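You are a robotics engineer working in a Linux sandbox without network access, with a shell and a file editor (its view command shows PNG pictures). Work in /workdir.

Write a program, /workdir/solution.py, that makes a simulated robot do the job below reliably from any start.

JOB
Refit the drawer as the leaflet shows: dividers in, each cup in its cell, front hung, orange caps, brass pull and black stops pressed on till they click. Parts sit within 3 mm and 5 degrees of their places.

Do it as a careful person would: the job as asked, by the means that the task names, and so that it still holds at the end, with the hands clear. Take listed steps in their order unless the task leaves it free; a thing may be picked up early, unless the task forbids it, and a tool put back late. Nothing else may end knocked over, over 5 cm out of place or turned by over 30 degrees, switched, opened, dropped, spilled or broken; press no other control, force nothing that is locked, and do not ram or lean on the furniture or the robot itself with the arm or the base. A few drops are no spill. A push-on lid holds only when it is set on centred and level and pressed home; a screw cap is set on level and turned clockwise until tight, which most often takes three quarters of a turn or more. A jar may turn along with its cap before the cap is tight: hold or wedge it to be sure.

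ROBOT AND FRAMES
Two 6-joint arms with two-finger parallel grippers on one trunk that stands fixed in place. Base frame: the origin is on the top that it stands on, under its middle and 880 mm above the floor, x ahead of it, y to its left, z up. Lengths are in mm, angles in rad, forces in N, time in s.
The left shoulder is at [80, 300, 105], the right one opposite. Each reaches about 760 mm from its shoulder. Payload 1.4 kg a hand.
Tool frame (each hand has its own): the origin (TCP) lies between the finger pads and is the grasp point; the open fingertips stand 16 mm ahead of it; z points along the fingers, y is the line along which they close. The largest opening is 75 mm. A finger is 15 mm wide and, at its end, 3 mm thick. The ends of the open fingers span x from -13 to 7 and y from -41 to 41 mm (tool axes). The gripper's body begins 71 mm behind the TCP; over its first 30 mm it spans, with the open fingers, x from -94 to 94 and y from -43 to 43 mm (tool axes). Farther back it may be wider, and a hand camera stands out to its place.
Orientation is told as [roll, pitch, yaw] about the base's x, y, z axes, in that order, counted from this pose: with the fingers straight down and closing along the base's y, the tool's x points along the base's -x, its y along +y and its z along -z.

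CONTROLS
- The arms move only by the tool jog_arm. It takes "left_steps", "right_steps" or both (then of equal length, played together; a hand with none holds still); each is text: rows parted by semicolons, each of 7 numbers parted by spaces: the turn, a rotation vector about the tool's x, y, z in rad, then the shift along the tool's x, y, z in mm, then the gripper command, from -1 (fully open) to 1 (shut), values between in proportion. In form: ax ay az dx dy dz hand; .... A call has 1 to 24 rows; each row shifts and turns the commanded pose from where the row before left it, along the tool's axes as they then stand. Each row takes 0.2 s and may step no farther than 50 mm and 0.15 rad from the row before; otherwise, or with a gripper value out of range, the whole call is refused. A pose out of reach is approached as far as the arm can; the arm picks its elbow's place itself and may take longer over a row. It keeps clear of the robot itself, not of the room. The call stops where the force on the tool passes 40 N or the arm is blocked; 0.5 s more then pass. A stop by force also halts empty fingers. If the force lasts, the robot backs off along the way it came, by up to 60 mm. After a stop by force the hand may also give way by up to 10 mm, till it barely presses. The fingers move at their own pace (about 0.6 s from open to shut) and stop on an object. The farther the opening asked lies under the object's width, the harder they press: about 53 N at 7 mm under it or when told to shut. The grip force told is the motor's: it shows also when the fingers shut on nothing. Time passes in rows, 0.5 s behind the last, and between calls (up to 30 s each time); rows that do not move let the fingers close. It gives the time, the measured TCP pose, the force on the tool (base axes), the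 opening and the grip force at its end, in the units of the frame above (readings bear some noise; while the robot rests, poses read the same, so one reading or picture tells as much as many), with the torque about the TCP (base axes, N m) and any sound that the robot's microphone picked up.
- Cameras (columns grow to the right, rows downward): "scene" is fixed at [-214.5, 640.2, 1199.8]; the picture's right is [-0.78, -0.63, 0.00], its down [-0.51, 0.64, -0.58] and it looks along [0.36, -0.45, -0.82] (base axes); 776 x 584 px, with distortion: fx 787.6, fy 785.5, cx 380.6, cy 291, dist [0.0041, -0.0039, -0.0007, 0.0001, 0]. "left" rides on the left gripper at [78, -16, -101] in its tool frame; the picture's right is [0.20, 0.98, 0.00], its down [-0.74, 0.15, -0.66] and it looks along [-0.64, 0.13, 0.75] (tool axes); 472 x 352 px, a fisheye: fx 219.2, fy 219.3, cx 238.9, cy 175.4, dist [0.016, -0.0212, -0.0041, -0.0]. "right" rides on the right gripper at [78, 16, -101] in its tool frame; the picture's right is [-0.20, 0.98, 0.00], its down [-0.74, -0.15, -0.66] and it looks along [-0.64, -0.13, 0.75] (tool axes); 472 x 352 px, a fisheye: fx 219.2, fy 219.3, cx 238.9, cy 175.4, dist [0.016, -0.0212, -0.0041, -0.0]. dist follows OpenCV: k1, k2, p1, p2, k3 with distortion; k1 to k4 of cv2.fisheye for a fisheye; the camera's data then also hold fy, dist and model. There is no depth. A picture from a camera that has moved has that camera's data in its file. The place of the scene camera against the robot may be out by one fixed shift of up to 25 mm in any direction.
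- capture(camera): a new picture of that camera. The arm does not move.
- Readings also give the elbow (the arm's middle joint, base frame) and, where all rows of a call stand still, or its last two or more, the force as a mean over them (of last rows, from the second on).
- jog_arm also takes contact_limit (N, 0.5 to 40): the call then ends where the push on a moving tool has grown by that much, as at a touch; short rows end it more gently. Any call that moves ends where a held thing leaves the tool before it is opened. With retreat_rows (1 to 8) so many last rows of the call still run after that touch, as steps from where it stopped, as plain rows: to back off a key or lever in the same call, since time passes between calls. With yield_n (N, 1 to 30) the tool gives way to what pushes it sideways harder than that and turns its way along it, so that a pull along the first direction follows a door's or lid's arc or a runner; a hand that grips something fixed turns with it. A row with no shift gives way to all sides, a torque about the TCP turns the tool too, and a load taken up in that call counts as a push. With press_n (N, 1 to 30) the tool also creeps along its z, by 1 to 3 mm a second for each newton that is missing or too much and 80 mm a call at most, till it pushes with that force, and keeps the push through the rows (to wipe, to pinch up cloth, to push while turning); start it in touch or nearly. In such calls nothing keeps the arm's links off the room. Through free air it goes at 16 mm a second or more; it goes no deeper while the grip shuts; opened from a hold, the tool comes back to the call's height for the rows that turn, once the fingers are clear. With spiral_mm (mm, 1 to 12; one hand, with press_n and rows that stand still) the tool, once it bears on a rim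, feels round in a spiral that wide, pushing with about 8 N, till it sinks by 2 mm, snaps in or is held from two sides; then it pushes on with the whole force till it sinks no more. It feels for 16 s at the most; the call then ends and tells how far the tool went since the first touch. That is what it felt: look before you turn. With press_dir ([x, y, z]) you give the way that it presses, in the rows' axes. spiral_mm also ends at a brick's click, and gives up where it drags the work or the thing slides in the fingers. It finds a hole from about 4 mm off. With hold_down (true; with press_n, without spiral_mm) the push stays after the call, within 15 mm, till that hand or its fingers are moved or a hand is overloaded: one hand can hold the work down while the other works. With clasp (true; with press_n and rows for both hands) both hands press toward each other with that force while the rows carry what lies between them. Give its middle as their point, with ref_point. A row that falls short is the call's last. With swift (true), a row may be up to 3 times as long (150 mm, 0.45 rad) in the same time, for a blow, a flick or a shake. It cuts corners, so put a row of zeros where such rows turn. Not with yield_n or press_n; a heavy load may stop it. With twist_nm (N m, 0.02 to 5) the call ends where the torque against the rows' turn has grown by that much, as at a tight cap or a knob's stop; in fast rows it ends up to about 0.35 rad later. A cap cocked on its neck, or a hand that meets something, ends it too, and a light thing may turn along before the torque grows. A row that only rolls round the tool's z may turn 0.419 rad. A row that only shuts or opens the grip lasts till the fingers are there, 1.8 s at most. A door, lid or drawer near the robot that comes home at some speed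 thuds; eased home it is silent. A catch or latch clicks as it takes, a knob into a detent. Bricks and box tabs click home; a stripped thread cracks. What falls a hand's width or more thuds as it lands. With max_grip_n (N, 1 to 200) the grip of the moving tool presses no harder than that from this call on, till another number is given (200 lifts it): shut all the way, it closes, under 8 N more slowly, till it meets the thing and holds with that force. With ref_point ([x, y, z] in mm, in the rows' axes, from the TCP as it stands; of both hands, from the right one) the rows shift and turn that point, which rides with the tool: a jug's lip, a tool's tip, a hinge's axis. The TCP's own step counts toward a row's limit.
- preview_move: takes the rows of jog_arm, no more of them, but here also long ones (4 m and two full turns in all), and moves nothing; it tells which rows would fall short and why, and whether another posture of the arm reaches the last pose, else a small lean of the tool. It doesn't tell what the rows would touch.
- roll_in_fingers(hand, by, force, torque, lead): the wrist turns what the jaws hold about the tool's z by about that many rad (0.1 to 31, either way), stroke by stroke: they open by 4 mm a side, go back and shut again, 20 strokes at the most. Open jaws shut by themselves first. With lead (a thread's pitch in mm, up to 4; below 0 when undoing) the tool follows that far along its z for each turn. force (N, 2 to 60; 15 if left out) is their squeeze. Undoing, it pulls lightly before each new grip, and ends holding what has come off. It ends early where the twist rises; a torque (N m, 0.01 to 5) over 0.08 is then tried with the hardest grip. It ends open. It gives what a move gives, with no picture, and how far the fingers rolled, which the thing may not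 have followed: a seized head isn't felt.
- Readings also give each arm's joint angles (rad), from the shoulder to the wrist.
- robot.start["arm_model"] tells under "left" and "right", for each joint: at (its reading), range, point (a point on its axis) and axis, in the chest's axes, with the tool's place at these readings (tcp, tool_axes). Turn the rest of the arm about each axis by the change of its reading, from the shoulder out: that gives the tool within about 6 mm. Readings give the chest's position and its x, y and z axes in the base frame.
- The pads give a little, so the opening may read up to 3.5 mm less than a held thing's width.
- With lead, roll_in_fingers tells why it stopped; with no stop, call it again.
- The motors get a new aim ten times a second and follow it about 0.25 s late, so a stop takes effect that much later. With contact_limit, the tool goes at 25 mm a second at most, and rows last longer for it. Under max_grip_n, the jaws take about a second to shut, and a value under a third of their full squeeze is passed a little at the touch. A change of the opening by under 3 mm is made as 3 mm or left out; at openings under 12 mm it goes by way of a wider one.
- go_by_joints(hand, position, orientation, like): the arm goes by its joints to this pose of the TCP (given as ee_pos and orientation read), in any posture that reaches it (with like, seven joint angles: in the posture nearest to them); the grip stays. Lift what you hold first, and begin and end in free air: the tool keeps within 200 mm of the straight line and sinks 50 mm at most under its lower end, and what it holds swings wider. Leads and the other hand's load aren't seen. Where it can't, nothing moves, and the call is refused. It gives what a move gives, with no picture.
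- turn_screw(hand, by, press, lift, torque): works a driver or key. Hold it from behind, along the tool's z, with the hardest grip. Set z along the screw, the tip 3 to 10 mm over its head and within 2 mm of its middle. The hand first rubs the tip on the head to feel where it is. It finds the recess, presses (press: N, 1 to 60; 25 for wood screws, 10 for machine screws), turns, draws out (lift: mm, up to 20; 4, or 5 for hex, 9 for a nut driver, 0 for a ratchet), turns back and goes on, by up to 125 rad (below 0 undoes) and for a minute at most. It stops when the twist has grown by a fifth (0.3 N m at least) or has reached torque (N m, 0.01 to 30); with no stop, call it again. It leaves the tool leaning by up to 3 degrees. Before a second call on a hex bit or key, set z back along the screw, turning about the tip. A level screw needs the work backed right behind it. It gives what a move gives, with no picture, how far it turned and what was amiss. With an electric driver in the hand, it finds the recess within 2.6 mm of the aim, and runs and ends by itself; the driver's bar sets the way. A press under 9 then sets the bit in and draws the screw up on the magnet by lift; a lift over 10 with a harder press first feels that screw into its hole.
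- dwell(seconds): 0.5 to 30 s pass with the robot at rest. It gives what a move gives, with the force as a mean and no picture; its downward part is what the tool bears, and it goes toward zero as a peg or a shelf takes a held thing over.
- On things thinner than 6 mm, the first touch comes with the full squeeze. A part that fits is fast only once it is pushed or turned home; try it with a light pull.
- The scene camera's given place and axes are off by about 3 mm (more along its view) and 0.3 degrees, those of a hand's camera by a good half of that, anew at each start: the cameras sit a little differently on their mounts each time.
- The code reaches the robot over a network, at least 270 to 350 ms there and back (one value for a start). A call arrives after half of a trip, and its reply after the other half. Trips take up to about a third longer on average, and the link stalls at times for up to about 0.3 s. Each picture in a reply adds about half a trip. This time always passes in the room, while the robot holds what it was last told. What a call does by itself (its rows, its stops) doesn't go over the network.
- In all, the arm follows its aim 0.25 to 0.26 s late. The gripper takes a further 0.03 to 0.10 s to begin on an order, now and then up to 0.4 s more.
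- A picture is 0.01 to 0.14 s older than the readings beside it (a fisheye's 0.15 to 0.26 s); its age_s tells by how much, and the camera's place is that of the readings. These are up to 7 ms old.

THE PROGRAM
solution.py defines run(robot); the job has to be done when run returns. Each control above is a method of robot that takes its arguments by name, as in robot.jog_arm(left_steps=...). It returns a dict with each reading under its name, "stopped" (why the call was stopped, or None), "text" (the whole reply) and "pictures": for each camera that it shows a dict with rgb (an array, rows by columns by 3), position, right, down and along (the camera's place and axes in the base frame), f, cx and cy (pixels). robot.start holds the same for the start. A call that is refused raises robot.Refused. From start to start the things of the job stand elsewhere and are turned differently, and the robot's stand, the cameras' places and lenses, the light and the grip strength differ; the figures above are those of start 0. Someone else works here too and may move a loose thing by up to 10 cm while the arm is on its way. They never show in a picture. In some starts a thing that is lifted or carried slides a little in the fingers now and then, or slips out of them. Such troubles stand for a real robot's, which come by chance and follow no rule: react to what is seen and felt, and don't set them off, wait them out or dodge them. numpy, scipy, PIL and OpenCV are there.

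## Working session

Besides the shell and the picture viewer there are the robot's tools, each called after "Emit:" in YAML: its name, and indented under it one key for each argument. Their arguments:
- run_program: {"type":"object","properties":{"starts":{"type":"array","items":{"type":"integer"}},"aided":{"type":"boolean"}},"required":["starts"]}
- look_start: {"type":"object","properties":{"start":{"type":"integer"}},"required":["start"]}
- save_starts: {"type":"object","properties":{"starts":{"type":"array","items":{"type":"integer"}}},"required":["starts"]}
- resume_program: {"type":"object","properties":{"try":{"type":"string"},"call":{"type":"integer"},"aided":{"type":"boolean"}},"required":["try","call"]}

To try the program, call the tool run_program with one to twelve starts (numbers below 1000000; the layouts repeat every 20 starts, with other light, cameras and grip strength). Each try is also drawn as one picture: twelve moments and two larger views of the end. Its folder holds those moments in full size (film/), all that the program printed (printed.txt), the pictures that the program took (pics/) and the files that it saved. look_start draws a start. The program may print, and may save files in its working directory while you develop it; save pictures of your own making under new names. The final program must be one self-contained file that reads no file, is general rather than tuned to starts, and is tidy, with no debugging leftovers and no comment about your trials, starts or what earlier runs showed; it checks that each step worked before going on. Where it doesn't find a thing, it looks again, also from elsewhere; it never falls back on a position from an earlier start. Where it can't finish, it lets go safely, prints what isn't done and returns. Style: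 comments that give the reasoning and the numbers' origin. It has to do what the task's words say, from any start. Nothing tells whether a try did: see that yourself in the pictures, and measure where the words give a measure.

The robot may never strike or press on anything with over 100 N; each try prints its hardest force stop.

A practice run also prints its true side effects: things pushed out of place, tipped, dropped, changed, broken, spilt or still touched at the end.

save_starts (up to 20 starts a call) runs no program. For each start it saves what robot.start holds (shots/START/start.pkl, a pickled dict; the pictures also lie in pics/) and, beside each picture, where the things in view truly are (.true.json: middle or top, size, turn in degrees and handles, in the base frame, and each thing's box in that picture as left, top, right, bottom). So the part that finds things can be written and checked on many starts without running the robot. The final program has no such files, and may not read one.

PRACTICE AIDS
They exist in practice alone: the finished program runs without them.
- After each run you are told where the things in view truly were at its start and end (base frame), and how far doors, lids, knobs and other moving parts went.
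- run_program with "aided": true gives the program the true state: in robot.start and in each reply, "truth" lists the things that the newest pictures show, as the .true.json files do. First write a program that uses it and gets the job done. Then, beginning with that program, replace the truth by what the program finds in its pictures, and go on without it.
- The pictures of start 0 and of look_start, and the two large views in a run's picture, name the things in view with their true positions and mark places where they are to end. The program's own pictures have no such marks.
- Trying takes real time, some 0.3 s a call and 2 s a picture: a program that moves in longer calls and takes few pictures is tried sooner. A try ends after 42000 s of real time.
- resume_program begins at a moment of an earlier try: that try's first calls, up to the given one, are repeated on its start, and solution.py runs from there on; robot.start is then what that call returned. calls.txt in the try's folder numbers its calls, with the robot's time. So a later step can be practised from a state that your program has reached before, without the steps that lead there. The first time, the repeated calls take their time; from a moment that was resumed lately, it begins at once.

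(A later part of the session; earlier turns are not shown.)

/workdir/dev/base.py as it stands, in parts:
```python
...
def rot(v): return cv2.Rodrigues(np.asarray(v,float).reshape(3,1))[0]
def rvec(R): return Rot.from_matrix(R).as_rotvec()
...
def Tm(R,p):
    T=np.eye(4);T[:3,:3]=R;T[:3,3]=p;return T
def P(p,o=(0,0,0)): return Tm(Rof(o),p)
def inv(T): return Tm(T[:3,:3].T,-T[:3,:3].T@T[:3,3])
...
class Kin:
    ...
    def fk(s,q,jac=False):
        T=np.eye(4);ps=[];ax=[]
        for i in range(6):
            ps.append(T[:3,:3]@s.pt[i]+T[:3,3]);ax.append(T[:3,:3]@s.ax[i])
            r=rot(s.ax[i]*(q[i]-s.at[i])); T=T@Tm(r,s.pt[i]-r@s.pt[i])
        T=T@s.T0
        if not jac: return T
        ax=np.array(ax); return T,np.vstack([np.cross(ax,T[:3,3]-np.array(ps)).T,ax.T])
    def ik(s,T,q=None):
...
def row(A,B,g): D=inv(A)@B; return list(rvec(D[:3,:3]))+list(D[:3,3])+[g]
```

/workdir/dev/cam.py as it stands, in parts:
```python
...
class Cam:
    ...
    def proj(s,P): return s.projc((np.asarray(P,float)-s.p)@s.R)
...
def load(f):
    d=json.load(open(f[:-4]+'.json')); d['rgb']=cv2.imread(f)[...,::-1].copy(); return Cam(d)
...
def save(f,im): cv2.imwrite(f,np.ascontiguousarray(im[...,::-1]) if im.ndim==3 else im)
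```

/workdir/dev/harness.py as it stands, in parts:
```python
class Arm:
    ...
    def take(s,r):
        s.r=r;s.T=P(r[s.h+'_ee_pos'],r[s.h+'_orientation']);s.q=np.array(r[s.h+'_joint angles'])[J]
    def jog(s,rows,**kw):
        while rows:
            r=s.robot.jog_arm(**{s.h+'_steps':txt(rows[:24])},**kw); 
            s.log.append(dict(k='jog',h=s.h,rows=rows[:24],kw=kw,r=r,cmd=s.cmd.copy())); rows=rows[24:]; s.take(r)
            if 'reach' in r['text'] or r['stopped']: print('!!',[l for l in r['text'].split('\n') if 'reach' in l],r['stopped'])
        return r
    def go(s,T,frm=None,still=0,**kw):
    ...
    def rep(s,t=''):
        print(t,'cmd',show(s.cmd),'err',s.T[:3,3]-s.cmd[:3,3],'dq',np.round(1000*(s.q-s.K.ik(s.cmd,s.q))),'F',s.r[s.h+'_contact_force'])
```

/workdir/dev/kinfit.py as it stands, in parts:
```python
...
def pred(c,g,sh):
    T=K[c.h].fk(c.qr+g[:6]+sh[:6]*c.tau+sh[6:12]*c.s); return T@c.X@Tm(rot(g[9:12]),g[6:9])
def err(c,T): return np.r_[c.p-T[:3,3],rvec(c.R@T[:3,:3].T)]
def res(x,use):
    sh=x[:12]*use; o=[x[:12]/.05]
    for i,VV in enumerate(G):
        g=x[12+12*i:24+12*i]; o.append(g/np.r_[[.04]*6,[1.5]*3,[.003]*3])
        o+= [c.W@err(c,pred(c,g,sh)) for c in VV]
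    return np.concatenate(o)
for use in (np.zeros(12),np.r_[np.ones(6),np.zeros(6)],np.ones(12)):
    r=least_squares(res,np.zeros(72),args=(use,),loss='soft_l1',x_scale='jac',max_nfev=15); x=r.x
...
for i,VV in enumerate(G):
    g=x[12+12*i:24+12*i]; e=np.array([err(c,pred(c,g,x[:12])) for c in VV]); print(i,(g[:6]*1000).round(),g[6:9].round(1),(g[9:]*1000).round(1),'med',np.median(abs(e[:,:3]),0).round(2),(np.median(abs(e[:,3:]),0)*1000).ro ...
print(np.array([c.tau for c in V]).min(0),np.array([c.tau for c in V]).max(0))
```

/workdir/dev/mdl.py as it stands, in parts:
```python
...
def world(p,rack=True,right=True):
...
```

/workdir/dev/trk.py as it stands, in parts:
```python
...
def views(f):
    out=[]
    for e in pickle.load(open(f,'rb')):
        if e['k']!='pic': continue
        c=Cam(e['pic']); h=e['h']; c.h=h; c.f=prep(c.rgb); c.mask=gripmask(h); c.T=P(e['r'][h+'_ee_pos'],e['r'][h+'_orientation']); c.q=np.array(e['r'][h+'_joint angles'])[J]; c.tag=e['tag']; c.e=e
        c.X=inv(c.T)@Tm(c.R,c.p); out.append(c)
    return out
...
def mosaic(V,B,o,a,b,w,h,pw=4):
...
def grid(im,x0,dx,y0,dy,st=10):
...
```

```bash
cd /workdir; python3 - <<'EOF'
s=open('dev/kinfit.py').read()
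a=s.index("for use in"); b=s.index("for i,VV in enumerate(G):\n    g=x[12+12*i:24+12*i]; e=")
s=s[:a]+'''def gn(x,use):
    for it in range(4):
        r=res(x,use); Jm=np.stack([(res(x+1e-6*e,use)-r)/1e-6 for e in np.eye(len(x))],1); d=np.zeros(len(x))
        for k in range(10):
            w=1/(1+((r+Jm@d)/2)**2) if (it or k) else np.ones(len(r)); d=-np.linalg.solve(Jm.T@(Jm*w[:,None]),Jm.T@(w*r))
        x=x+d
    return x,np.log(1+(res(x,use)/2)**2).sum()*2
x=np.zeros(72)
for use in (np.zeros(12),np.r_[np.ones(6),np.zeros(6)],np.ones(12)):
    x,cost=gn(x,use)
    print('cost',cost,'comp',(x[:6]*1000).round(1),'lash',(x[6:12]*1000).round(1))
'''+s[b:]
open('dev/kinfit.py','w').write(s)
EOF
time python3 dev/kinfit.py | sed 's/  */ /g; s/np.float64//g'
```

```text
cost 1843.2862571198089 comp [0. 0. 0. 0. 0. 0.] lash [0. 0. 0. 0. 0. 0.]
cost 1651.6965972947696 comp [ 0. 3.6 -0.5 17.2 -43.8 -0.8] lash [0. 0. 0. 0. 0. 0.]
cost 1493.7595004717796 comp [ 0. 3.8 -5.1 22.7 5.7 1. ] lash [3. 0.4 0.4 2. 0.3 2.5]
0 [ 30. -57. 51. -60. 0. 79.] [ 4.2 -3.7 -0.5] [-10. -2.9 -5.1] med [4.91 3.8 1.08] [2.2 3.2 1.4] bad [(0, 133, (8.6)), (1, 160, (6.5)), (2, 140, (8.3)), (3, 92, (13.3)), (4, 129, (12.7)), (5, 138, (16.0)), (6, 165, (7.8)), (7, 80, (9.1)), (8, 92, (7.7)), (9, 80, (7.4)), (10, 86, (5.7)), (11, 77, (8.6)), (12, 51, (14.4)), (13, 73, (5.7)), (14, 175, (4.7)), (16, 213, (2.8)), (19, 180, (3.1)), (20, 163, (5.7)), (21, 88, (7.2)), (22, 142, (2.4)), (23, 106, (4.5)), (25, 82, (6.6)), (26, 114, (5.6)), (27, 119, (4.6)), (28, 131, (6.1)), (29, 138, (8.0))]
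1 [ 8. -26. 48. -24. 7. -12.] [ 0.6 2.4 -3.1] [-3.3 0.2 -0.5] med [0.65 0.69 0.86] [4.5 3.8 1.5] bad [(0, 135, (2.5)), (3, 109, (2.9)), (5, 122, (4.0)), (11, 75, (2.2)), (12, 54, (5.3)), (13, 79, (3.7)), (14, 161, (3.1)), (20, 151, (2.6)), (21, 119, (2.1)), (29, 140, (2.2))]
2 [ 4. -30. 33. -12. -4. 30.] [-1. 0. -2.2] [-1.6 1. 19.9] med [1.21 1.39 0.9 ] [ 5.3 10.1 1.8] bad [(0, 78, (3.2)), (3, 44, (2.8)), (4, 29, (4.0)), (6, 43, (11.4)), (7, 44, (9.9)), (8, 52, (8.7)), (9, 45, (9.7)), (10, 58, (3.2)), (11, 48, (4.2)), (12, 57, (4.1)), (13, 70, (5.8)), (14, 79, (2.5)), (15, 46, (9.1)), (16, 82, (3.9)), (17, 73, (4.2)), (18, 76, (6.3)), (19, 64, (6.9)), (20, 103, (3.0)), (24, 87, (2.5)), (28, 78, (3.1))]
3 [ -7. -27. 35. -1. -15. -49.] [ 4.6 -0.7 -0.3] [-3.5 -0.8 -2. ] med [1.07 0.4 0.41] [3.5 3.8 0.7] bad [(0, 85, (2.6)), (8, 165, (2.5)), (9, 133, (3.4))]
4 [ 6. -37. 50. -28. -4. 23.] [0.3 1.5 0.4] [-7.1 2.7 16. ] med [0.45 1.9 0.5 ] [2.9 2.8 1.2] bad [(0, 69, (6.0)), (1, 65, (3.2)), (2, 58, (2.1)), (6, 100, (2.3)), (7, 108, (3.0)), (8, 142, (3.7))]
[ 0. 2.678 4.599 -0.378 -0.089 -0.001] [0. 9.86 5.435 0.387 0.114 0.002]
real	0m13.866s
user	0m15.038s
sys	0m0.284s
```

```bash
cd /workdir; python3 - <<'EOF'
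s=open('dev/kinfit.py').read()
s=s.replace("T=K[c.h].fk(","T=Tm(rot([g[15],g[16],0]),g[12:15])@K[c.h].fk(").replace("12+12*i:24+12*i","12+17*i:29+17*i").replace("[.003]*3]","[.003]*3,[15]*3,[.01]*2]").replace("np.zeros(72)","np.zeros(97)").replace("(g[9:]*1000).round(1)","(g[9:12]*1000).round(1),g[12:15].round(1),(g[15:]*1000).round(1)")
open('dev/kinfit.py','w').write(s)
EOF
time python3 dev/kinfit.py | sed 's/  */ /g; s/np.float64//g'
```

```text
cost 875.3498455469537 comp [0. 0. 0. 0. 0. 0.] lash [0. 0. 0. 0. 0. 0.]
cost 801.0599785249635 comp [ 0. 0.4 0.5 21.9 14.6 -19.4] lash [0. 0. 0. 0. 0. 0.]
cost 545.4341613759462 comp [ 0. 0.9 -0.8 16. 25.5 -11.9] lash [2.9 0.8 0.5 1.7 1.7 2.3]
0 [ -6. -3. 9. -72. -11. 46.] [-0.1 0.9 -2.9] [-5.6 0.1 0.3] [-14.8 1.3 -3.2] [ 4.1 -12.3] med [0.34 0.34 0.22] [0.7 1.3 1.3] bad [(12, 51, (18.7)), (13, 73, (8.6)), (21, 88, (6.7))]
1 [ -3. 9. 19. -18. -6. -23.] [ 0.6 1.5 -1.8] [-0.2 0.5 0.4] [ 1.2 -0.5 -2.3] [ 4.1 -21.2] med [0.35 0.26 0.2 ] [1. 1.8 1.3] bad [(12, 54, (4.8))]
2 [ -4. 12. 3. -17. -21. 35.] [-0.2 1.2 -2.4] [3.1 1.8 2.2] [-0.7 -3.4 -3.5] [ -1.1 -25.1] med [0.49 0.47 0.21] [1.6 1.5 1.2] bad [(3, 44, (4.0)), (6, 43, (7.5)), (7, 44, (3.4)), (15, 46, (5.0)), (19, 64, (11.6))]
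3 [ -8. 8. 13. -1. -15. -51.] [ 2.4 -0.7 -1.5] [-3.6 1.7 0. ] [ 3.1 2.2 -1.7] [ 4.4 -24.4] med [0.14 0.42 0.09] [1.8 0.7 0.5] bad []
4 [ -9. 0. 10. -26. -16. 17.] [0.3 2.8 1. ] [-6.5 0.3 0.3] [-4.7 -1.3 -1.8] [ 2.9 -10.8] med [0.19 0.76 0.3 ] [3.4 1.2 1. ] bad [(6, 100, (2.1)), (8, 142, (3.5)), (9, 108, (2.2))]
[ 0. 2.678 4.599 -0.378 -0.089 -0.001] [0. 9.86 5.435 0.387 0.114 0.002]
real	0m19.147s
user	0m20.469s
sys	0m0.156s
```

```bash
cd /workdir; cat > dev/t.py <<'EOF'
from mdl import *
d=pickle.load(open('shots/1/start.pkl','rb')); K={h:Kin(d['arm_model'][h]) for h in ('left','right')}
for f,h in (('runs/005_start1/log.pkl','left'),('runs/005_start0/log.pkl','left'),('runs/006_start2/log.pkl','right')):
    A=[];k=K[h]
    for e in pickle.load(open(f,'rb')):
        if e['k']=='pic' and e['h']==h:
            r=e['r'];T=P(r[h+'_ee_pos'],r[h+'_orientation']);q=k.ik(T,np.array(r[h+'_joint angles'])[J]);_,Jm=k.fk(q,True)
            A.append(np.r_[q-k.ik(e['cmd'],q),Jm[:3].T@r[h+'_contact_force']/1000+Jm[3:].T@r[h+'_torque'],q-np.array(r[h+'_joint angles'])[J]])
    A=np.array(A); print([np.polyfit(A[:,j],A[:,6+j],1).round(2) for j in range(6)],[round(np.corrcoef(A[:,j],A[:,6+j])[0,1],2) for j in range(6)],A[:,12:].std(0)*1000)
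    print(' lo/hi',(np.percentile(A[:,:6],10,axis=0)*1000).round(),(np.percentile(A[:,:6],90,axis=0)*1000).round())
for s in range(3):
  d=pickle.load(open(f'shots/{s}/start.pkl','rb'))
  for h in ('left','right'):
    c=Cam(d['pictures'][h]); X=inv(Kin(d['arm_model'][h]).T0)@Tm(c.R,c.p); print(h,X[:3,3],np.round(rvec(X[:3,:3]),4).tolist())
V=views('runs/005_start0/log.pkl')
ims=[]
for c in (V[32],V[30]):
    im=cv2.resize(c.rgb,None,fx=3,fy=3,interpolation=cv2.INTER_CUBIC)[::-1,::-1]; im=(255*(im/255.)**.55).astype(np.uint8)
    ims.append(grid(im[150:720,270:1200] if c is V[32] else im[150:720,420:1000],471.33-(90 if c is V[32] else 140),-1/3,351.33-50,-1/3,20))
save('v/a.png',np.hstack(ims))
EOF
python3 dev/t.py | sed 's/  */ /g; s/np.float64//g; s/array//g'
```

```text
[([15.29, -0. ]), ([-17.41, 0.09]), ([57.78, -0.01]), ([-17.04, 0.15]), ([-3.89, -0.02]), ([1.44, 0.02])] [(0.47), (-0.86), (0.92), (-0.27), (-0.45), (0.21)] [0.632 1.061 1.2 0.993 0.832 1.094]
 lo/hi [ -8. -20. -19. -12. -10. -19.] [ 8. 22. 21. 19. 11. 17.]
[([13.3 , 0.03]), ([-17.2 , 0.04]), ([58.5 , -0.26]), ([-21.6 , 0.12]), ([ 0.49, -0.02]), ([1.2 , 0.01])] [(0.36), (-0.82), (0.9), (-0.35), (0.04), (0.15)] [0.575 0.887 1.299 0.969 0.762 1.119]
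 lo/hi [ -7. -23. -11. -18. -11. -22.] [ 6. 21. 26. 14. 11. 12.]
[([12.26, -0.01]), ([-19.57, 0.17]), ([52.59, -0.02]), ([-29.25, -0.02]), ([-3.23, -0.01]), ([ 2.07, -0. ])] [(0.28), (-0.84), (0.93), (-0.61), (-0.19), (0.35)] [0.799 0.805 0.958 0.802 0.745 0.792]
 lo/hi [ -7. -16. -16. -15. -11. -18.] [ 6. 19. 20. 21. 5. 16.]
left [ 77.385 -16.306 -102.556] [-0.5994, -0.4883, 1.3038]
right [ 77.202 15.716 -100.709] [-0.5142, -0.6329, 1.6901]
left [ 77.354 -15.98 -101.948] [-0.599, -0.4883, 1.3045]
right [ 77.302 16.557 -100.728] [-0.5141, -0.6328, 1.6904]
left [ 78.102 -15.968 -101.77 ] [-0.6005, -0.4862, 1.3035]
right [ 78.067 16.11 -100.752] [-0.5152, -0.6304, 1.6897]
```

View /workdir/v/a.png

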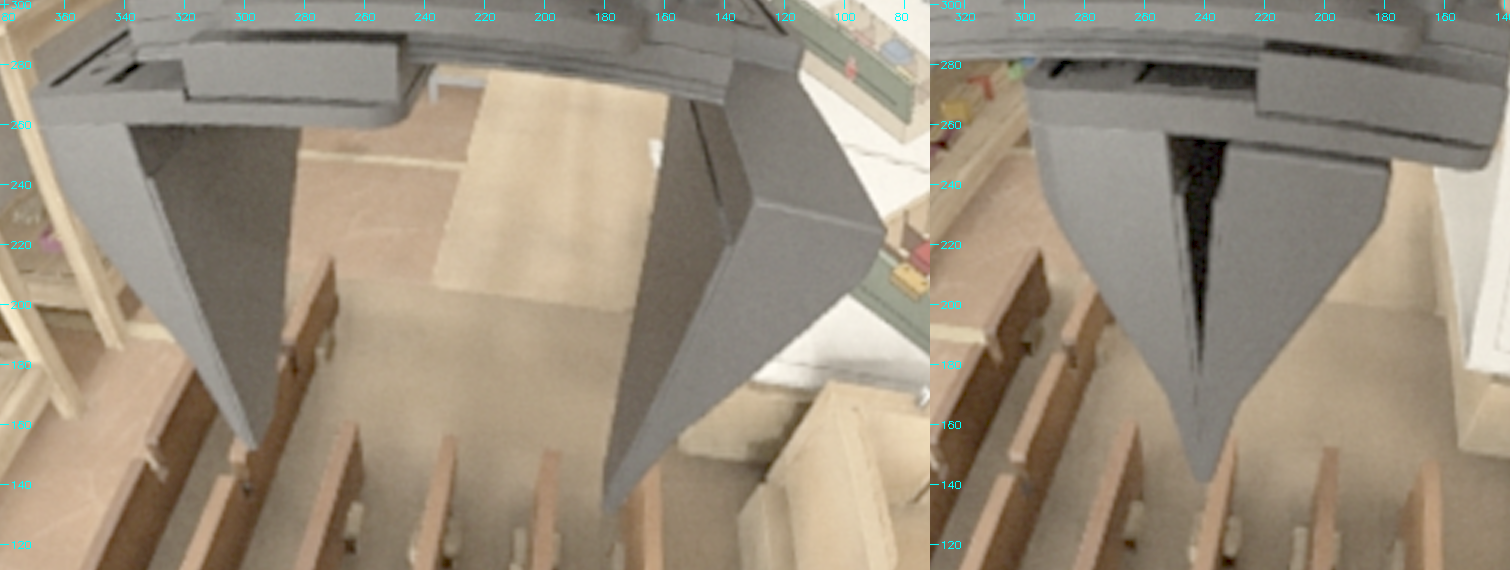

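```bash
cd /workdir; cat > dev/t.py <<'EOF'
from mdl import *
import copy
V=views('runs/005_start0/log.pkl')
print(np.array([c.X[:3,3] for c in V[:30]]).mean(0),np.array([c.X[:3,3] for c in V[:30]]).std(0))
V1=views('runs/005_start1/log.pkl'); print(np.array([c.X[:3,3] for c in V1[:30]]).mean(0),np.array([c.X[:3,3] for c in V1[33:]]).mean(0),np.array([c.X[:3,3] for c in V[33:]]).mean(0))
c=V[32]
def at(dy):
    k=copy.copy(c); k.R=c.X[:3,:3]; k.p=c.X[:3,3]-[0,dy,0]; return k
for n,s,o,cl in (('tipA',1,(296.5,151),(243,141)),('outA',1,(366,258),(296,258)),('inA',1,(338,259),(251,257)),('kneeA',1,(332,243),(247,238)),('tipB',-1,(178,130),(239,141)),('outB',-1,(86,224),(180,228))):
    print(n,tri([(at(s*37.5),o),(at(0),cl)]))
k=at(0)
for n,uv,y in (('farA',(281,258),38.5),('farA2',(290,165),37.5),('farB',(159,268),-38.5),('farB2',(177,160),-37.5),('nearB',(137,222),-38),('nearB2',(165,162),-37.5),('nearA2',(310,185),37.5),('tA',(296.5,151),38),('tB',(178,130),-38)): print(n,k.hit(np.array(uv,float),y,1))
EOF
python3 dev/t.py
cat > dev/exp4.py <<'EOF'
def run(robot):
    log=[dict(k='start',r=robot.start)]
    A=Arm(robot,'left',log)
    A.go(P([300,150,140])); A.g=1; A.go(P([290,70,130])); A.go(P([290,70,55]),still=2); A.rep('hover')
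    for i in range(14):
        T=A.cmd.copy();T[2,3]-=4;A.go(T,still=2);A.rep('dn'); print('      ',A.r.get('left_mean force'),A.r['left_torque'],A.r['stopped'])
        if A.r['stopped']: print(A.r['text'][:900]); break
    A.go(P([290,70,70]),still=2); A.rep('up')
    r=robot.go_by_joints(hand='left',position=[290,70,70],orientation=[0,0,0],like=A.r['left_joint angles']); A.take(r); A.jog([[0]*6+[1]]*3); A.rep('sync')
    A.go(P([290,70,30]),contact_limit=6); A.rep('contact'); print([l for l in A.r['text'].split('\n') if not l.startswith('right')])
    A.cmd=A.T.copy(); A.jog([[0]*6+[1]]*3); A.rep('still')
    T=A.cmd.copy();T[2,3]+=25;A.go(T,still=2);A.rep('up25')
    T=A.cmd.copy();T[2,3]-=25;A.go(T,still=2);A.rep('dn25')
    A.jog([[0]*6+[1]]*12,press_n=25); A.rep('press'); print([l for l in A.r['text'].split('\n') if not l.startswith('right')])
    A.jog([[0]*6+[1]]*3); A.rep('still')
    T=A.cmd.copy();T[2,3]+=25;A.go(T,still=2);A.rep('up25')
    pickle.dump(log,open('log.pkl','wb'))
EOF
cat dev/base.py dev/harness.py dev/exp4.py > solution.py
```

```text
[  77.322  -16.147 -102.553] [0.484 0.762 0.537]
[  77.493  -15.879 -102.107] [  77.323   16.121 -100.877] [  77.598   15.895 -100.752]
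tipA [ 3.908  1.652 18.363]
outA [  5.962  21.467 -63.295]
inA [  8.426   2.369 -65.023]
kneeA [  9.317   0.856 -57.528]
tipB [ 8.695 -1.929 10.347]
outB [ 11.237 -23.501 -61.828]
farA [-47.54   38.5   -34.135]
farA2 [-6.506 37.5   15.404]
farB [-45.365 -38.5   -51.605]
farB2 [ -7.051 -37.5     1.973]
nearB [ 17.266 -38.    -63.14 ]
nearB2 [ 13.327 -37.5   -26.016]
nearA2 [  7.647  37.5   -19.528]
tA [ 5.465 38.    15.871]
tB [ 13.24  -38.      3.562]
```

Emit:
run_program:
  starts: [0]

```text
start 0: the program ran to its end; ended at 44 s after 27 calls; force stops 0; side effects: dr box is still touched; picture: runs/007_start0/film.png
truly, at the start (base frame, mm): long divider middle [330.0, 408.0, 34.0], turned 0.0 degrees; long divider middle [330.0, 371.0, 34.0], turned 0.0 degrees; short divider middle [285.0, 334.0, 34.0], turned 0.0 degrees; short divider middle [285.0, 297.0, 34.0], turned 0.0 degrees; short divider middle [285.0, 260.0, 34.0], turned 0.0 degrees; short divider middle [285.0, 223.0, 34.0], turned 0.0 degrees; sage drawer front panel middle [340.0, -393.0, 62.0], turned 0.0 degrees; red insert cup middle [315.0, -309.0, 42.0], turned -90.0 degrees; blue insert cup middle [315.0, -227.0, 42.0], turned -90.0 degrees; yellow insert cup middle [407.0, -244.0, 42.0], turned -90.0 degrees; white insert cup middle [407.0, -326.0, 42.0], turned -90.0 degrees; brass edge pull middle [183.0, -292.0, 30.0], turned -90.0 degrees; locking cap middle [250.0, -213.0, 24.0], turned -90.0 degrees; rubber stop middle [250.0, -306.0, 23.0], turned -90.0 degrees; locking cap middle [250.0, -259.0, 24.0], turned -90.0 degrees; rubber stop middle [193.0, -213.0, 23.0], turned -90.0 degrees
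truly, at the end (base frame, mm): long divider middle [330.0, 408.0, 34.0], turned 0.0 degrees; long divider middle [330.0, 371.0, 34.0], turned 0.0 degrees; short divider middle [285.0, 334.0, 34.0], turned 0.0 degrees; short divider middle [285.0, 297.0, 34.0], turned 0.0 degrees; short divider middle [285.0, 260.0, 34.0], turned 0.0 degrees; short divider middle [285.0, 223.0, 34.0], turned 0.0 degrees; sage drawer front panel middle [340.0, -393.0, 62.0], turned 0.0 degrees; red insert cup middle [315.0, -309.0, 42.0], turned -90.0 degrees; blue insert cup middle [315.0, -227.0, 42.0], turned -90.0 degrees; yellow insert cup middle [407.0, -244.0, 42.0], turned -90.0 degrees; white insert cup middle [407.0, -326.0, 42.0], turned -90.0 degrees; brass edge pull middle [183.0, -292.0, 30.0], turned -90.0 degrees; locking cap middle [250.0, -213.0, 24.0], turned -90.0 degrees; rubber stop middle [250.0, -306.0, 23.0], turned -90.0 degrees; locking cap middle [250.0, -259.0, 24.0], turned -90.0 degrees; rubber stop middle [193.0, -213.0, 23.0], turned -90.0 degrees
 [1.18, 1.96, 25.88] [0.1, 0.1, -0.02] None
up cmd [290.  70.  70.] [0. 0. 0.] err [-2.1  3.4 -5.8] dq [ -9.   1.  25. -15. -11. -10.] F [-1.1, 0.6, -0.9]
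sync cmd [290.  70.  70.] [0. 0. 0.] err [-1.6  3.2 -4. ] dq [ -7.   1.  17.  -6. -11. -10.] F [-2.1, 2.6, -1.6]
!! [] stopped in row 2 (left hand): the force on the tool changed by as much as was asked; the commanded pose now lies on the row's line, as far along as the tool got
contact cmd [290.  70.  30.] [0. 0. 0.] err [ 1.3  0.1 17.6] dq [ -7. -26. -36.  52. -11.  -9.] F [-0.4, 1.6, 0.8]
['clock: 33.0', 'left_ee_pos: [291.3, 70.1, 47.6]', 'left_orientation: [-0.016, -0.002, -0.002]', 'left_contact_force: [-0.4, 1.6, 0.8]', 'left_torque: [0.02, -0.02, -0.02]', 'left_opening: 0.0', 'left_grip_force: 37.2', 'left_joint angles: [0.691, 0.356, 0.0, 1.714, 1.061, 1.56, 0.689]', 'left_elbow: [146.0, 229.1, 352.0]', "left joints allow a turn about the tool's z of: [2.967, -1.396]", 'chest position: [0.1, 0.1, 105.2]', 'chest axes: [[1.0, 0.0, 0.0], [0.0, 1.0, 0.0], [0.0, 0.0, 1.0]]', "stopped in row 2 (left hand): the force on the tool changed by as much as was asked; the commanded pose now lies on the row's line, as far along as the tool got"]
still cmd [291.3  70.1  47.6] [-0.92 -0.11 -0.11] err [0. 0. 0.] dq [ 0. -0. -1.  1.  0.  0.] F [-1.3, 2.0, 0.8]
up25 cmd [291.3  70.1  72.6] [-0.92 -0.11 -0.11] err [-2.   1.6 -7.4] dq [ 0. 20.  9. -0.  0.  0.] F [-1.1, 1.1, -1.5]
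dn25 cmd [291.3  70.1  47.6] [-0.92 -0.11 -0.11] err [ 1.1 -1.3  6. ] dq [  2.  -0. -25.  26.   0.   0.] F [1.4, -0.4, 0.7]
press cmd [291.3  70.1  47.6] [-0.92 -0.11 -0.11] err [-0.2 -1.2 -1.9] dq [  4. -17.  31. -37.   0.   2.] F [1.6, 2.0, 24.2]
['clock: 40.7', 'left_ee_pos: [291.1, 68.9, 45.7]', 'left_orientation: [-0.031, -0.021, -0.002]', 'left_contact_force: [1.6, 2.0, 24.2]', 'left_mean force: [1.71, 0.84, 15.97]', 'left_torque: [0.12, 0.14, 0.0]', 'left_opening: 0.0', 'left_grip_force: 36.9', 'left_joint angles: [0.695, 0.339, 0.0, 1.744, 1.023, 1.56, 0.691]', 'left_elbow: [142.9, 231.0, 354.0]', "left joints allow a turn about the tool's z of: [2.967, -1.396]", 'chest position: [0.1, 0.1, 105.2]', 'chest axes: [[1.0, 0.0, 0.0002], [0.0, 1.0, 0.0001], [-0.0002, -0.0001, 1.0]]']
still cmd [291.3  70.1  47.6] [-0.92 -0.11 -0.11] err [-0.2 -1.2 -1.9] dq [  2. -17.  31. -37.   0.   2.] F [0.3, 2.1, 24.0]
up25 cmd [291.3  70.1  72.6] [-0.92 -0.11 -0.11] err [ -0.1  -1.  -26. ] dq [   2.    3.   99. -124.   -1.    0.] F [-1.3, 3.5, 9.7]
```

```bash
cd /workdir; cat $(ls -d runs/* | tail -1)/printed.txt | sed 's/  */ /g; s/\[0. 0. 0.\]//' | head -31 | cut -c1-200
```

```text
hover cmd [290. 70. 55.]  err [ 0.4 -1.6 7.9] dq [ -2. -14. -14. 15. -11. -5.] F [1.3, -1.0, 0.7]
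dn cmd [290. 70. 51.]  err [ 0.9 -2.1 8.8] dq [ -2. -16. -16. 13. -11. -5.] F [1.3, 0.3, 1.4]
 [0.28, 0.37, 1.5] [0.0, 0.02, -0.01] None
dn cmd [290. 70. 47.]  err [ 0.4 -1.8 9.3] dq [ -2. -20. -13. 14. -11. -5.] F [0.2, -0.2, 2.0]
 [0.17, -0.12, 1.38] [0.0, 0.09, 0.0] None
dn cmd [290. 70. 43.]  err [ 0.9 -2. 8.7] dq [ -2. -15. -15. 15. -11. -5.] F [0.2, -0.3, 0.7]
 [0.48, 0.12, 1.67] [0.01, 0.05, 0.03] None
dn cmd [290. 70. 39.]  err [ 0.4 -1.6 9.2] dq [ -0. -19. -11. 16. -9. -5.] F [1.3, -0.5, 0.9]
 [0.12, 0.21, 1.51] [-0.01, 0.05, -0.01] None
dn cmd [290. 70. 35.]  err [ 0.7 -1.7 12.2] dq [ -2. -22. -21. 24. -9. -5.] F [1.2, -0.7, 6.3]
 [0.75, -0.18, 5.13] [0.07, 0.01, -0.04] None
dn cmd [290. 70. 31.]  err [ 0.8 -1.7 16. ] dq [ -2. -27. -31. 39. -9. -5.] F [1.4, -0.6, 9.7]
 [1.84, -0.26, 8.76] [0.03, 0.1, -0.02] None
dn cmd [290. 70. 27.]  err [ 0.9 -1.7 19.9] dq [ -2. -32. -41. 53. -11. -5.] F [1.3, -0.3, 12.2]
 [1.98, -0.65, 11.1] [0.07, 0.08, -0.01] None
dn cmd [290. 70. 23.]  err [ 0.7 -1.9 23.7] dq [ -2. -38. -46. 64. -11. -5.] F [1.6, 0.0, 14.9]
 [2.02, -0.55, 13.91] [0.08, 0.1, -0.02] None
dn cmd [290. 70. 19.]  err [ 0.8 -2. 27.4] dq [ -2. -45. -51. 73. -11. -5.] F [2.2, -0.2, 16.0]
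 [2.53, -0.34, 16.18] [0.08, 0.1, -0.05] None
dn cmd [290. 70. 15.]  err [ 0.7 -2.1 31.2] dq [ -2. -55. -56. 83. -11. -3.] F [1.9, -0.6, 18.4]
 [2.36, 0.29, 18.14] [0.12, 0.14, -0.05] None
dn cmd [290. 70. 11.]  err [ 0.6 -2.1 35.1] dq [ -2. -63. -62. 93. -12. -5.] F [2.7, 1.3, 19.7]
 [2.41, 0.27, 19.98] [0.12, 0.11, 0.0] None
dn cmd [290. 70. 7.]  err [ 0.3 -2. 38.8] dq [ -3. -76. -58. 98. -16. -5.] F [2.5, 1.1, 22.5]
 [2.1, 0.82, 22.26] [0.14, 0.13, 0.0] None
dn cmd [290. 70. 3.]  err [ 0.3 -1.9 42.5] dq [ -5. -84. -63. 108. -21. -7.] F [1.1, 1.6, 23.8]
 [1.89, 1.47, 24.43] [0.09, 0.16, -0.05] None
dn cmd [290. 70. -1.]  err [ 0. -1.9 46.1] dq [ -5. -91. -69. 120. -23. -9.] F [1.6, 2.1, 25.2]
 [1.18, 1.96, 25.88] [0.1, 0.1, -0.02] None
up cmd [290. 70. 70.]  err [-2.1 3.4 -5.8] dq [ -9. 1. 25. -15. -11. -10.] F [-1.1, 0.6, -0.9]
sync cmd [290. 70. 70.]  err [-1.6 3.2 -4. ] dq [ -7. 1. 17. -6. -11. -10.] F [-2.1, 2.6, -1.6]
```

```bash
cd /workdir; cat > dev/exp5.py <<'EOF'
def run(robot):
    log=[]
    A=Arm(robot,'left',log)
    def dq(): return A.K.ik(A.T,A.q)-A.K.ik(A.cmd,A.q)
    out=[]
    for p,o in (([300,150,150],[0,-.25,0]),([280,40,125],[0,-.25,-.5])):
        A.go(P(p,o)); t0=A.r['clock']; out.append('%s %s'%(0,np.round(1000*dq())))
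        for i in range(7):
            A.take(robot.dwell(seconds=.5 if i<4 else 4)); out.append('%.1f %s'%(A.r['clock']-t0,np.round(1000*dq())))
    rng=np.random.default_rng(0); data=[]; b=np.array([7,19,19,13,9,14])/1000
    qc=A.K.ik(A.cmd,A.q); home=qc.copy()
    for i in range(120):
        q0=A.K.ik(A.T,A.q); s=np.where(rng.random(6)<.5+np.clip((home-q0)*15,-.45,.45),1,-1); amp=s*(b*rng.uniform(.6,1.3,6)+rng.uniform(0,.006,6))
        T1=A.K.fk(q0+amp); T2=A.K.fk(q0+amp*.3)
        A.jog([row(A.cmd,T1,-1)]+[[0]*6+[-1]]*3+[row(T1,T2,-1)]); A.cmd=T2
        q1=A.K.ik(A.T,A.q)
        if i%10==0: A.take(robot.dwell(seconds=3))
        data.append((amp,q1-q0,A.K.ik(A.T,A.q)-q1))
    pickle.dump((out,data),open('log.pkl','wb'))
EOF
cat dev/base.py dev/harness.py dev/exp5.py > solution.py
```

```text
(no output)
```

Emit:
run_program:
  starts: [1]

```text
start 1: the program ran to its end; ended at 311 s after 148 calls; force stops 0; side effects: none; picture: runs/008_start1/film.png
truly, at the start (base frame, mm): long divider middle [330.0, 408.0, 34.0], turned 0.0 degrees; long divider middle [330.0, 371.0, 34.0], turned 0.0 degrees; short divider middle [285.0, 334.0, 34.0], turned 0.0 degrees; short divider middle [285.0, 297.0, 34.0], turned 0.0 degrees; short divider middle [285.0, 260.0, 34.0], turned 0.0 degrees; short divider middle [285.0, 223.0, 34.0], turned 0.0 degrees; sage drawer front panel middle [340.0, -393.0, 62.0], turned 0.0 degrees; red insert cup middle [315.0, -309.0, 42.0], turned -90.0 degrees; blue insert cup middle [315.0, -227.0, 42.0], turned -90.0 degrees; yellow insert cup middle [407.0, -244.0, 42.0], turned -90.0 degrees; white insert cup middle [407.0, -326.0, 42.0], turned -90.0 degrees; brass edge pull middle [183.0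, -292.0, 30.0], turned -90.0 degrees; locking cap middle [250.0, -213.0, 24.0], turned -90.0 degrees; rubber stop middle [250.0, -306.0, 23.0], turned -90.0 degrees; locking cap middle [234.0, -272.0, 24.0], turned -141.0 degrees; drawer work board middle [385.0, 0.0, 31.0], turned -90.0 degrees
truly, at the end (base frame, mm): long divider middle [330.0, 408.0, 34.0], turned 0.0 degrees; long divider middle [330.0, 371.0, 34.0], turned 0.0 degrees; short divider middle [285.0, 334.0, 34.0], turned 0.0 degrees; short divider middle [285.0, 297.0, 34.0], turned 0.0 degrees; short divider middle [285.0, 260.0, 34.0], turned 0.0 degrees; short divider middle [285.0, 223.0, 34.0], turned 0.0 degrees; sage drawer front panel middle [340.0, -393.0, 62.0], turned 0.0 degrees; red insert cup middle [315.0, -309.0, 42.0], turned -90.0 degrees; blue insert cup middle [315.0, -227.0, 42.0], turned -90.0 degrees; yellow insert cup middle [407.0, -244.0, 42.0], turned -90.0 degrees; white insert cup middle [407.0, -326.0, 42.0], turned -90.0 degrees; brass edge pull middle [183.0, -292.0, 30.0], turned -90.0 degrees; locking cap middle [250.0, -213.0, 24.0], turned -90.0 degrees; rubber stop middle [250.0, -306.0, 23.0], turned -90.0 degrees; locking cap middle [234.0, -272.0, 24.0], turned -141.0 degrees; maple drawer carcass middle [297.0, 0.0, 62.0], turned -90.0 degrees
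```

```bash
cd /workdir; cat > dev/t.py <<'EOF'
from base import *
import glob
out,data=pickle.load(open(sorted(glob.glob('runs/*'))[-1]+'/log.pkl','rb'))
print('\n'.join(out)); D=np.array(data)*1000
print('drift',D[::10,2].std(0))
for j in range(6):
  for s in (1,-1):
    m=np.sign(D[:,0,j])==s; a=s*D[m,0,j]; d=s*D[m,1,j]; o=np.argsort(a); a=a[o]; d=d[o]
    print(j,s,' '.join('%.0f:%.1f(%.1f)'%(x.mean(),y.mean(),(y-np.polyval(np.polyfit(x,y,1),x)).std()) for x,y in zip(np.array_split(a,6),np.array_split(d,6))))
EOF
python3 dev/t.py | sed 's/  */ /g'
```

```text
0 [ -8. 17. -16. 20. -20. -39.]
1.3 [ -6. 15. -10. 10. -10. -11.]
2.6 [ -6. 15. -10. 10. -10. -12.]
3.9 [ -5. 15. -10. 11. -9. -11.]
5.3 [ -4. 15. -9. 10. -8. -11.]
10.1 [ -3. 14. -9. 11. -8. -10.]
15.0 [ -3. 13. -7. 10. -8. -10.]
19.8 [-3. 13. -6. 10. -8. -9.]
0 [ -6. -11. 14. 23. 12. 21.]
1.3 [-4. -9. 12. 21. 11. 13.]
2.6 [-4. -9. 10. 22. 11. 13.]
3.9 [ -3. -10. 12. 20. 12. 12.]
5.3 [ -4. -10. 11. 20. 9. 11.]
10.1 [ -3. -10. 10. 19. 10. 11.]
15.0 [ -3. -10. 8. 19. 11. 12.]
19.8 [-3. -8. 5. 20. 8. 9.]
drift [0.429 1.155 1.368 1.388 0.487 0.766]
0 1 6:1.1(1.1) 7:0.5(0.9) 9:1.5(1.2) 10:1.5(0.8) 11:2.1(0.8) 13:2.8(1.0)
0 -1 6:1.3(0.6) 7:1.7(1.1) 9:2.5(1.3) 10:3.2(1.0) 12:3.3(1.6) 13:5.7(0.5)
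1 1 15:1.1(1.1) 18:1.2(0.7) 19:2.5(1.7) 22:4.9(0.9) 25:7.6(0.4) 27:10.3(1.5)
1 -1 15:0.0(1.3) 19:-0.3(0.6) 21:-0.0(0.9) 22:1.0(1.1) 24:1.8(1.7) 28:4.9(3.0)
2 1 14:2.4(1.4) 17:1.5(1.7) 20:6.9(1.9) 23:7.8(2.7) 25:9.5(2.7) 27:9.7(2.5)
2 -1 14:0.7(1.2) 18:0.9(1.2) 20:1.5(1.7) 22:2.6(1.6) 25:4.9(2.7) 28:8.3(4.5)
3 1 11:1.3(1.2) 13:1.6(0.7) 15:1.7(1.1) 17:4.8(1.6) 18:3.9(2.4) 20:7.7(1.3)
3 -1 11:0.4(0.9) 13:0.1(1.3) 15:1.6(1.9) 16:2.3(1.7) 18:2.2(1.9) 20:4.5(1.6)
4 1 8:0.6(1.4) 9:1.9(1.0) 11:1.4(0.9) 13:4.0(1.8) 14:4.8(1.8) 16:5.5(1.8)
4 -1 8:0.9(1.0) 10:1.6(1.3) 11:0.9(0.8) 12:1.8(1.8) 13:2.9(2.1) 15:4.3(2.0)
5 1 11:1.4(1.6) 14:2.0(2.1) 15:3.4(2.3) 16:4.9(2.0) 18:5.8(2.2) 21:8.3(2.7)
5 -1 12:3.4(1.6) 14:4.8(2.2) 16:7.2(1.4) 17:6.6(1.9) 19:9.5(2.1) 21:12.3(1.2)
```

```bash
cd /workdir
cat > dev/t.py <<'EOF'
from mdl import *
V,p=pickle.load(open('dev/V.pkl','rb')); E,B,N=world(p)
sift=cv2.SIFT_create(contrastThreshold=.02); idx=[0,1,7,8,9,16,17,18,19,20,21,22,23,24,26,27]; F={}
for i in idx:
    g=cv2.resize(cv2.cvtColor(V[i+30].rgb,cv2.COLOR_RGB2GRAY),None,fx=2,fy=2,interpolation=cv2.INTER_CUBIC); F[i]=sift.detectAndCompute(g,cv2.resize(V[i+30].mask,None,fx=2,fy=2))
pts=[]
for a in idx:
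  for b in idx:
    ca,cb=V[a+30],V[b+30]
    if b<=a or np.linalg.norm(ca.p-cb.p)<60: continue
    for m,n in cv2.BFMatcher().knnMatch(F[a][1],F[b][1],k=2):
        if m.distance<.75*n.distance:
            ua=(np.array(F[a][0][m.queryIdx].pt)+.5)/2-.5;ub=(np.array(F[b][0][m.trainIdx].pt)+.5)/2-.5
            X=tri([(ca,ua),(cb,ub)])
            if np.linalg.norm(ca.proj(X)-ua)<.5 and 415<X[0]<620 and abs(X[1])<215 and 70<X[2]<350: pts.append(X)
pts=np.array(pts); w=np.ones(len(pts))
for k in range(20): c=np.polyfit(pts[:,2],pts[:,0],1,w=w); w=1/np.sqrt(1+((np.polyval(c,pts[:,2])-pts[:,0])/1.5)**2)
print(len(pts),c,np.degrees(np.arctan(c[0])))
d=np.array([c[0],0,1]);d/=np.linalg.norm(d); o=np.array([np.polyval(c,60),0,60.]); print(o,d)
a=grid(mosaic(V,B,o+[0,240,0]+d*330,[0,-.8,0],-d*.8,600,450,4),240,-.8,330,-.8,40)
def topv(x0,y0,z,r,w,h,B=B,pw=4,st=40): return grid(mosaic(V,B,[x0,y0,z],[0,-r,0],[r,0,0],w,h,pw)[::-1],y0,-r,x0+(h-1)*r,-r,st)
b=topv(130,450,20,1,900,450)
save('v/a.png',np.hstack([a,b]))
EOF
python3 dev/t.py
```

```text
1708 [  0.577 387.375] 29.974985501712684
[421.981   0.     60.   ] [0.5   0.    0.866]
```

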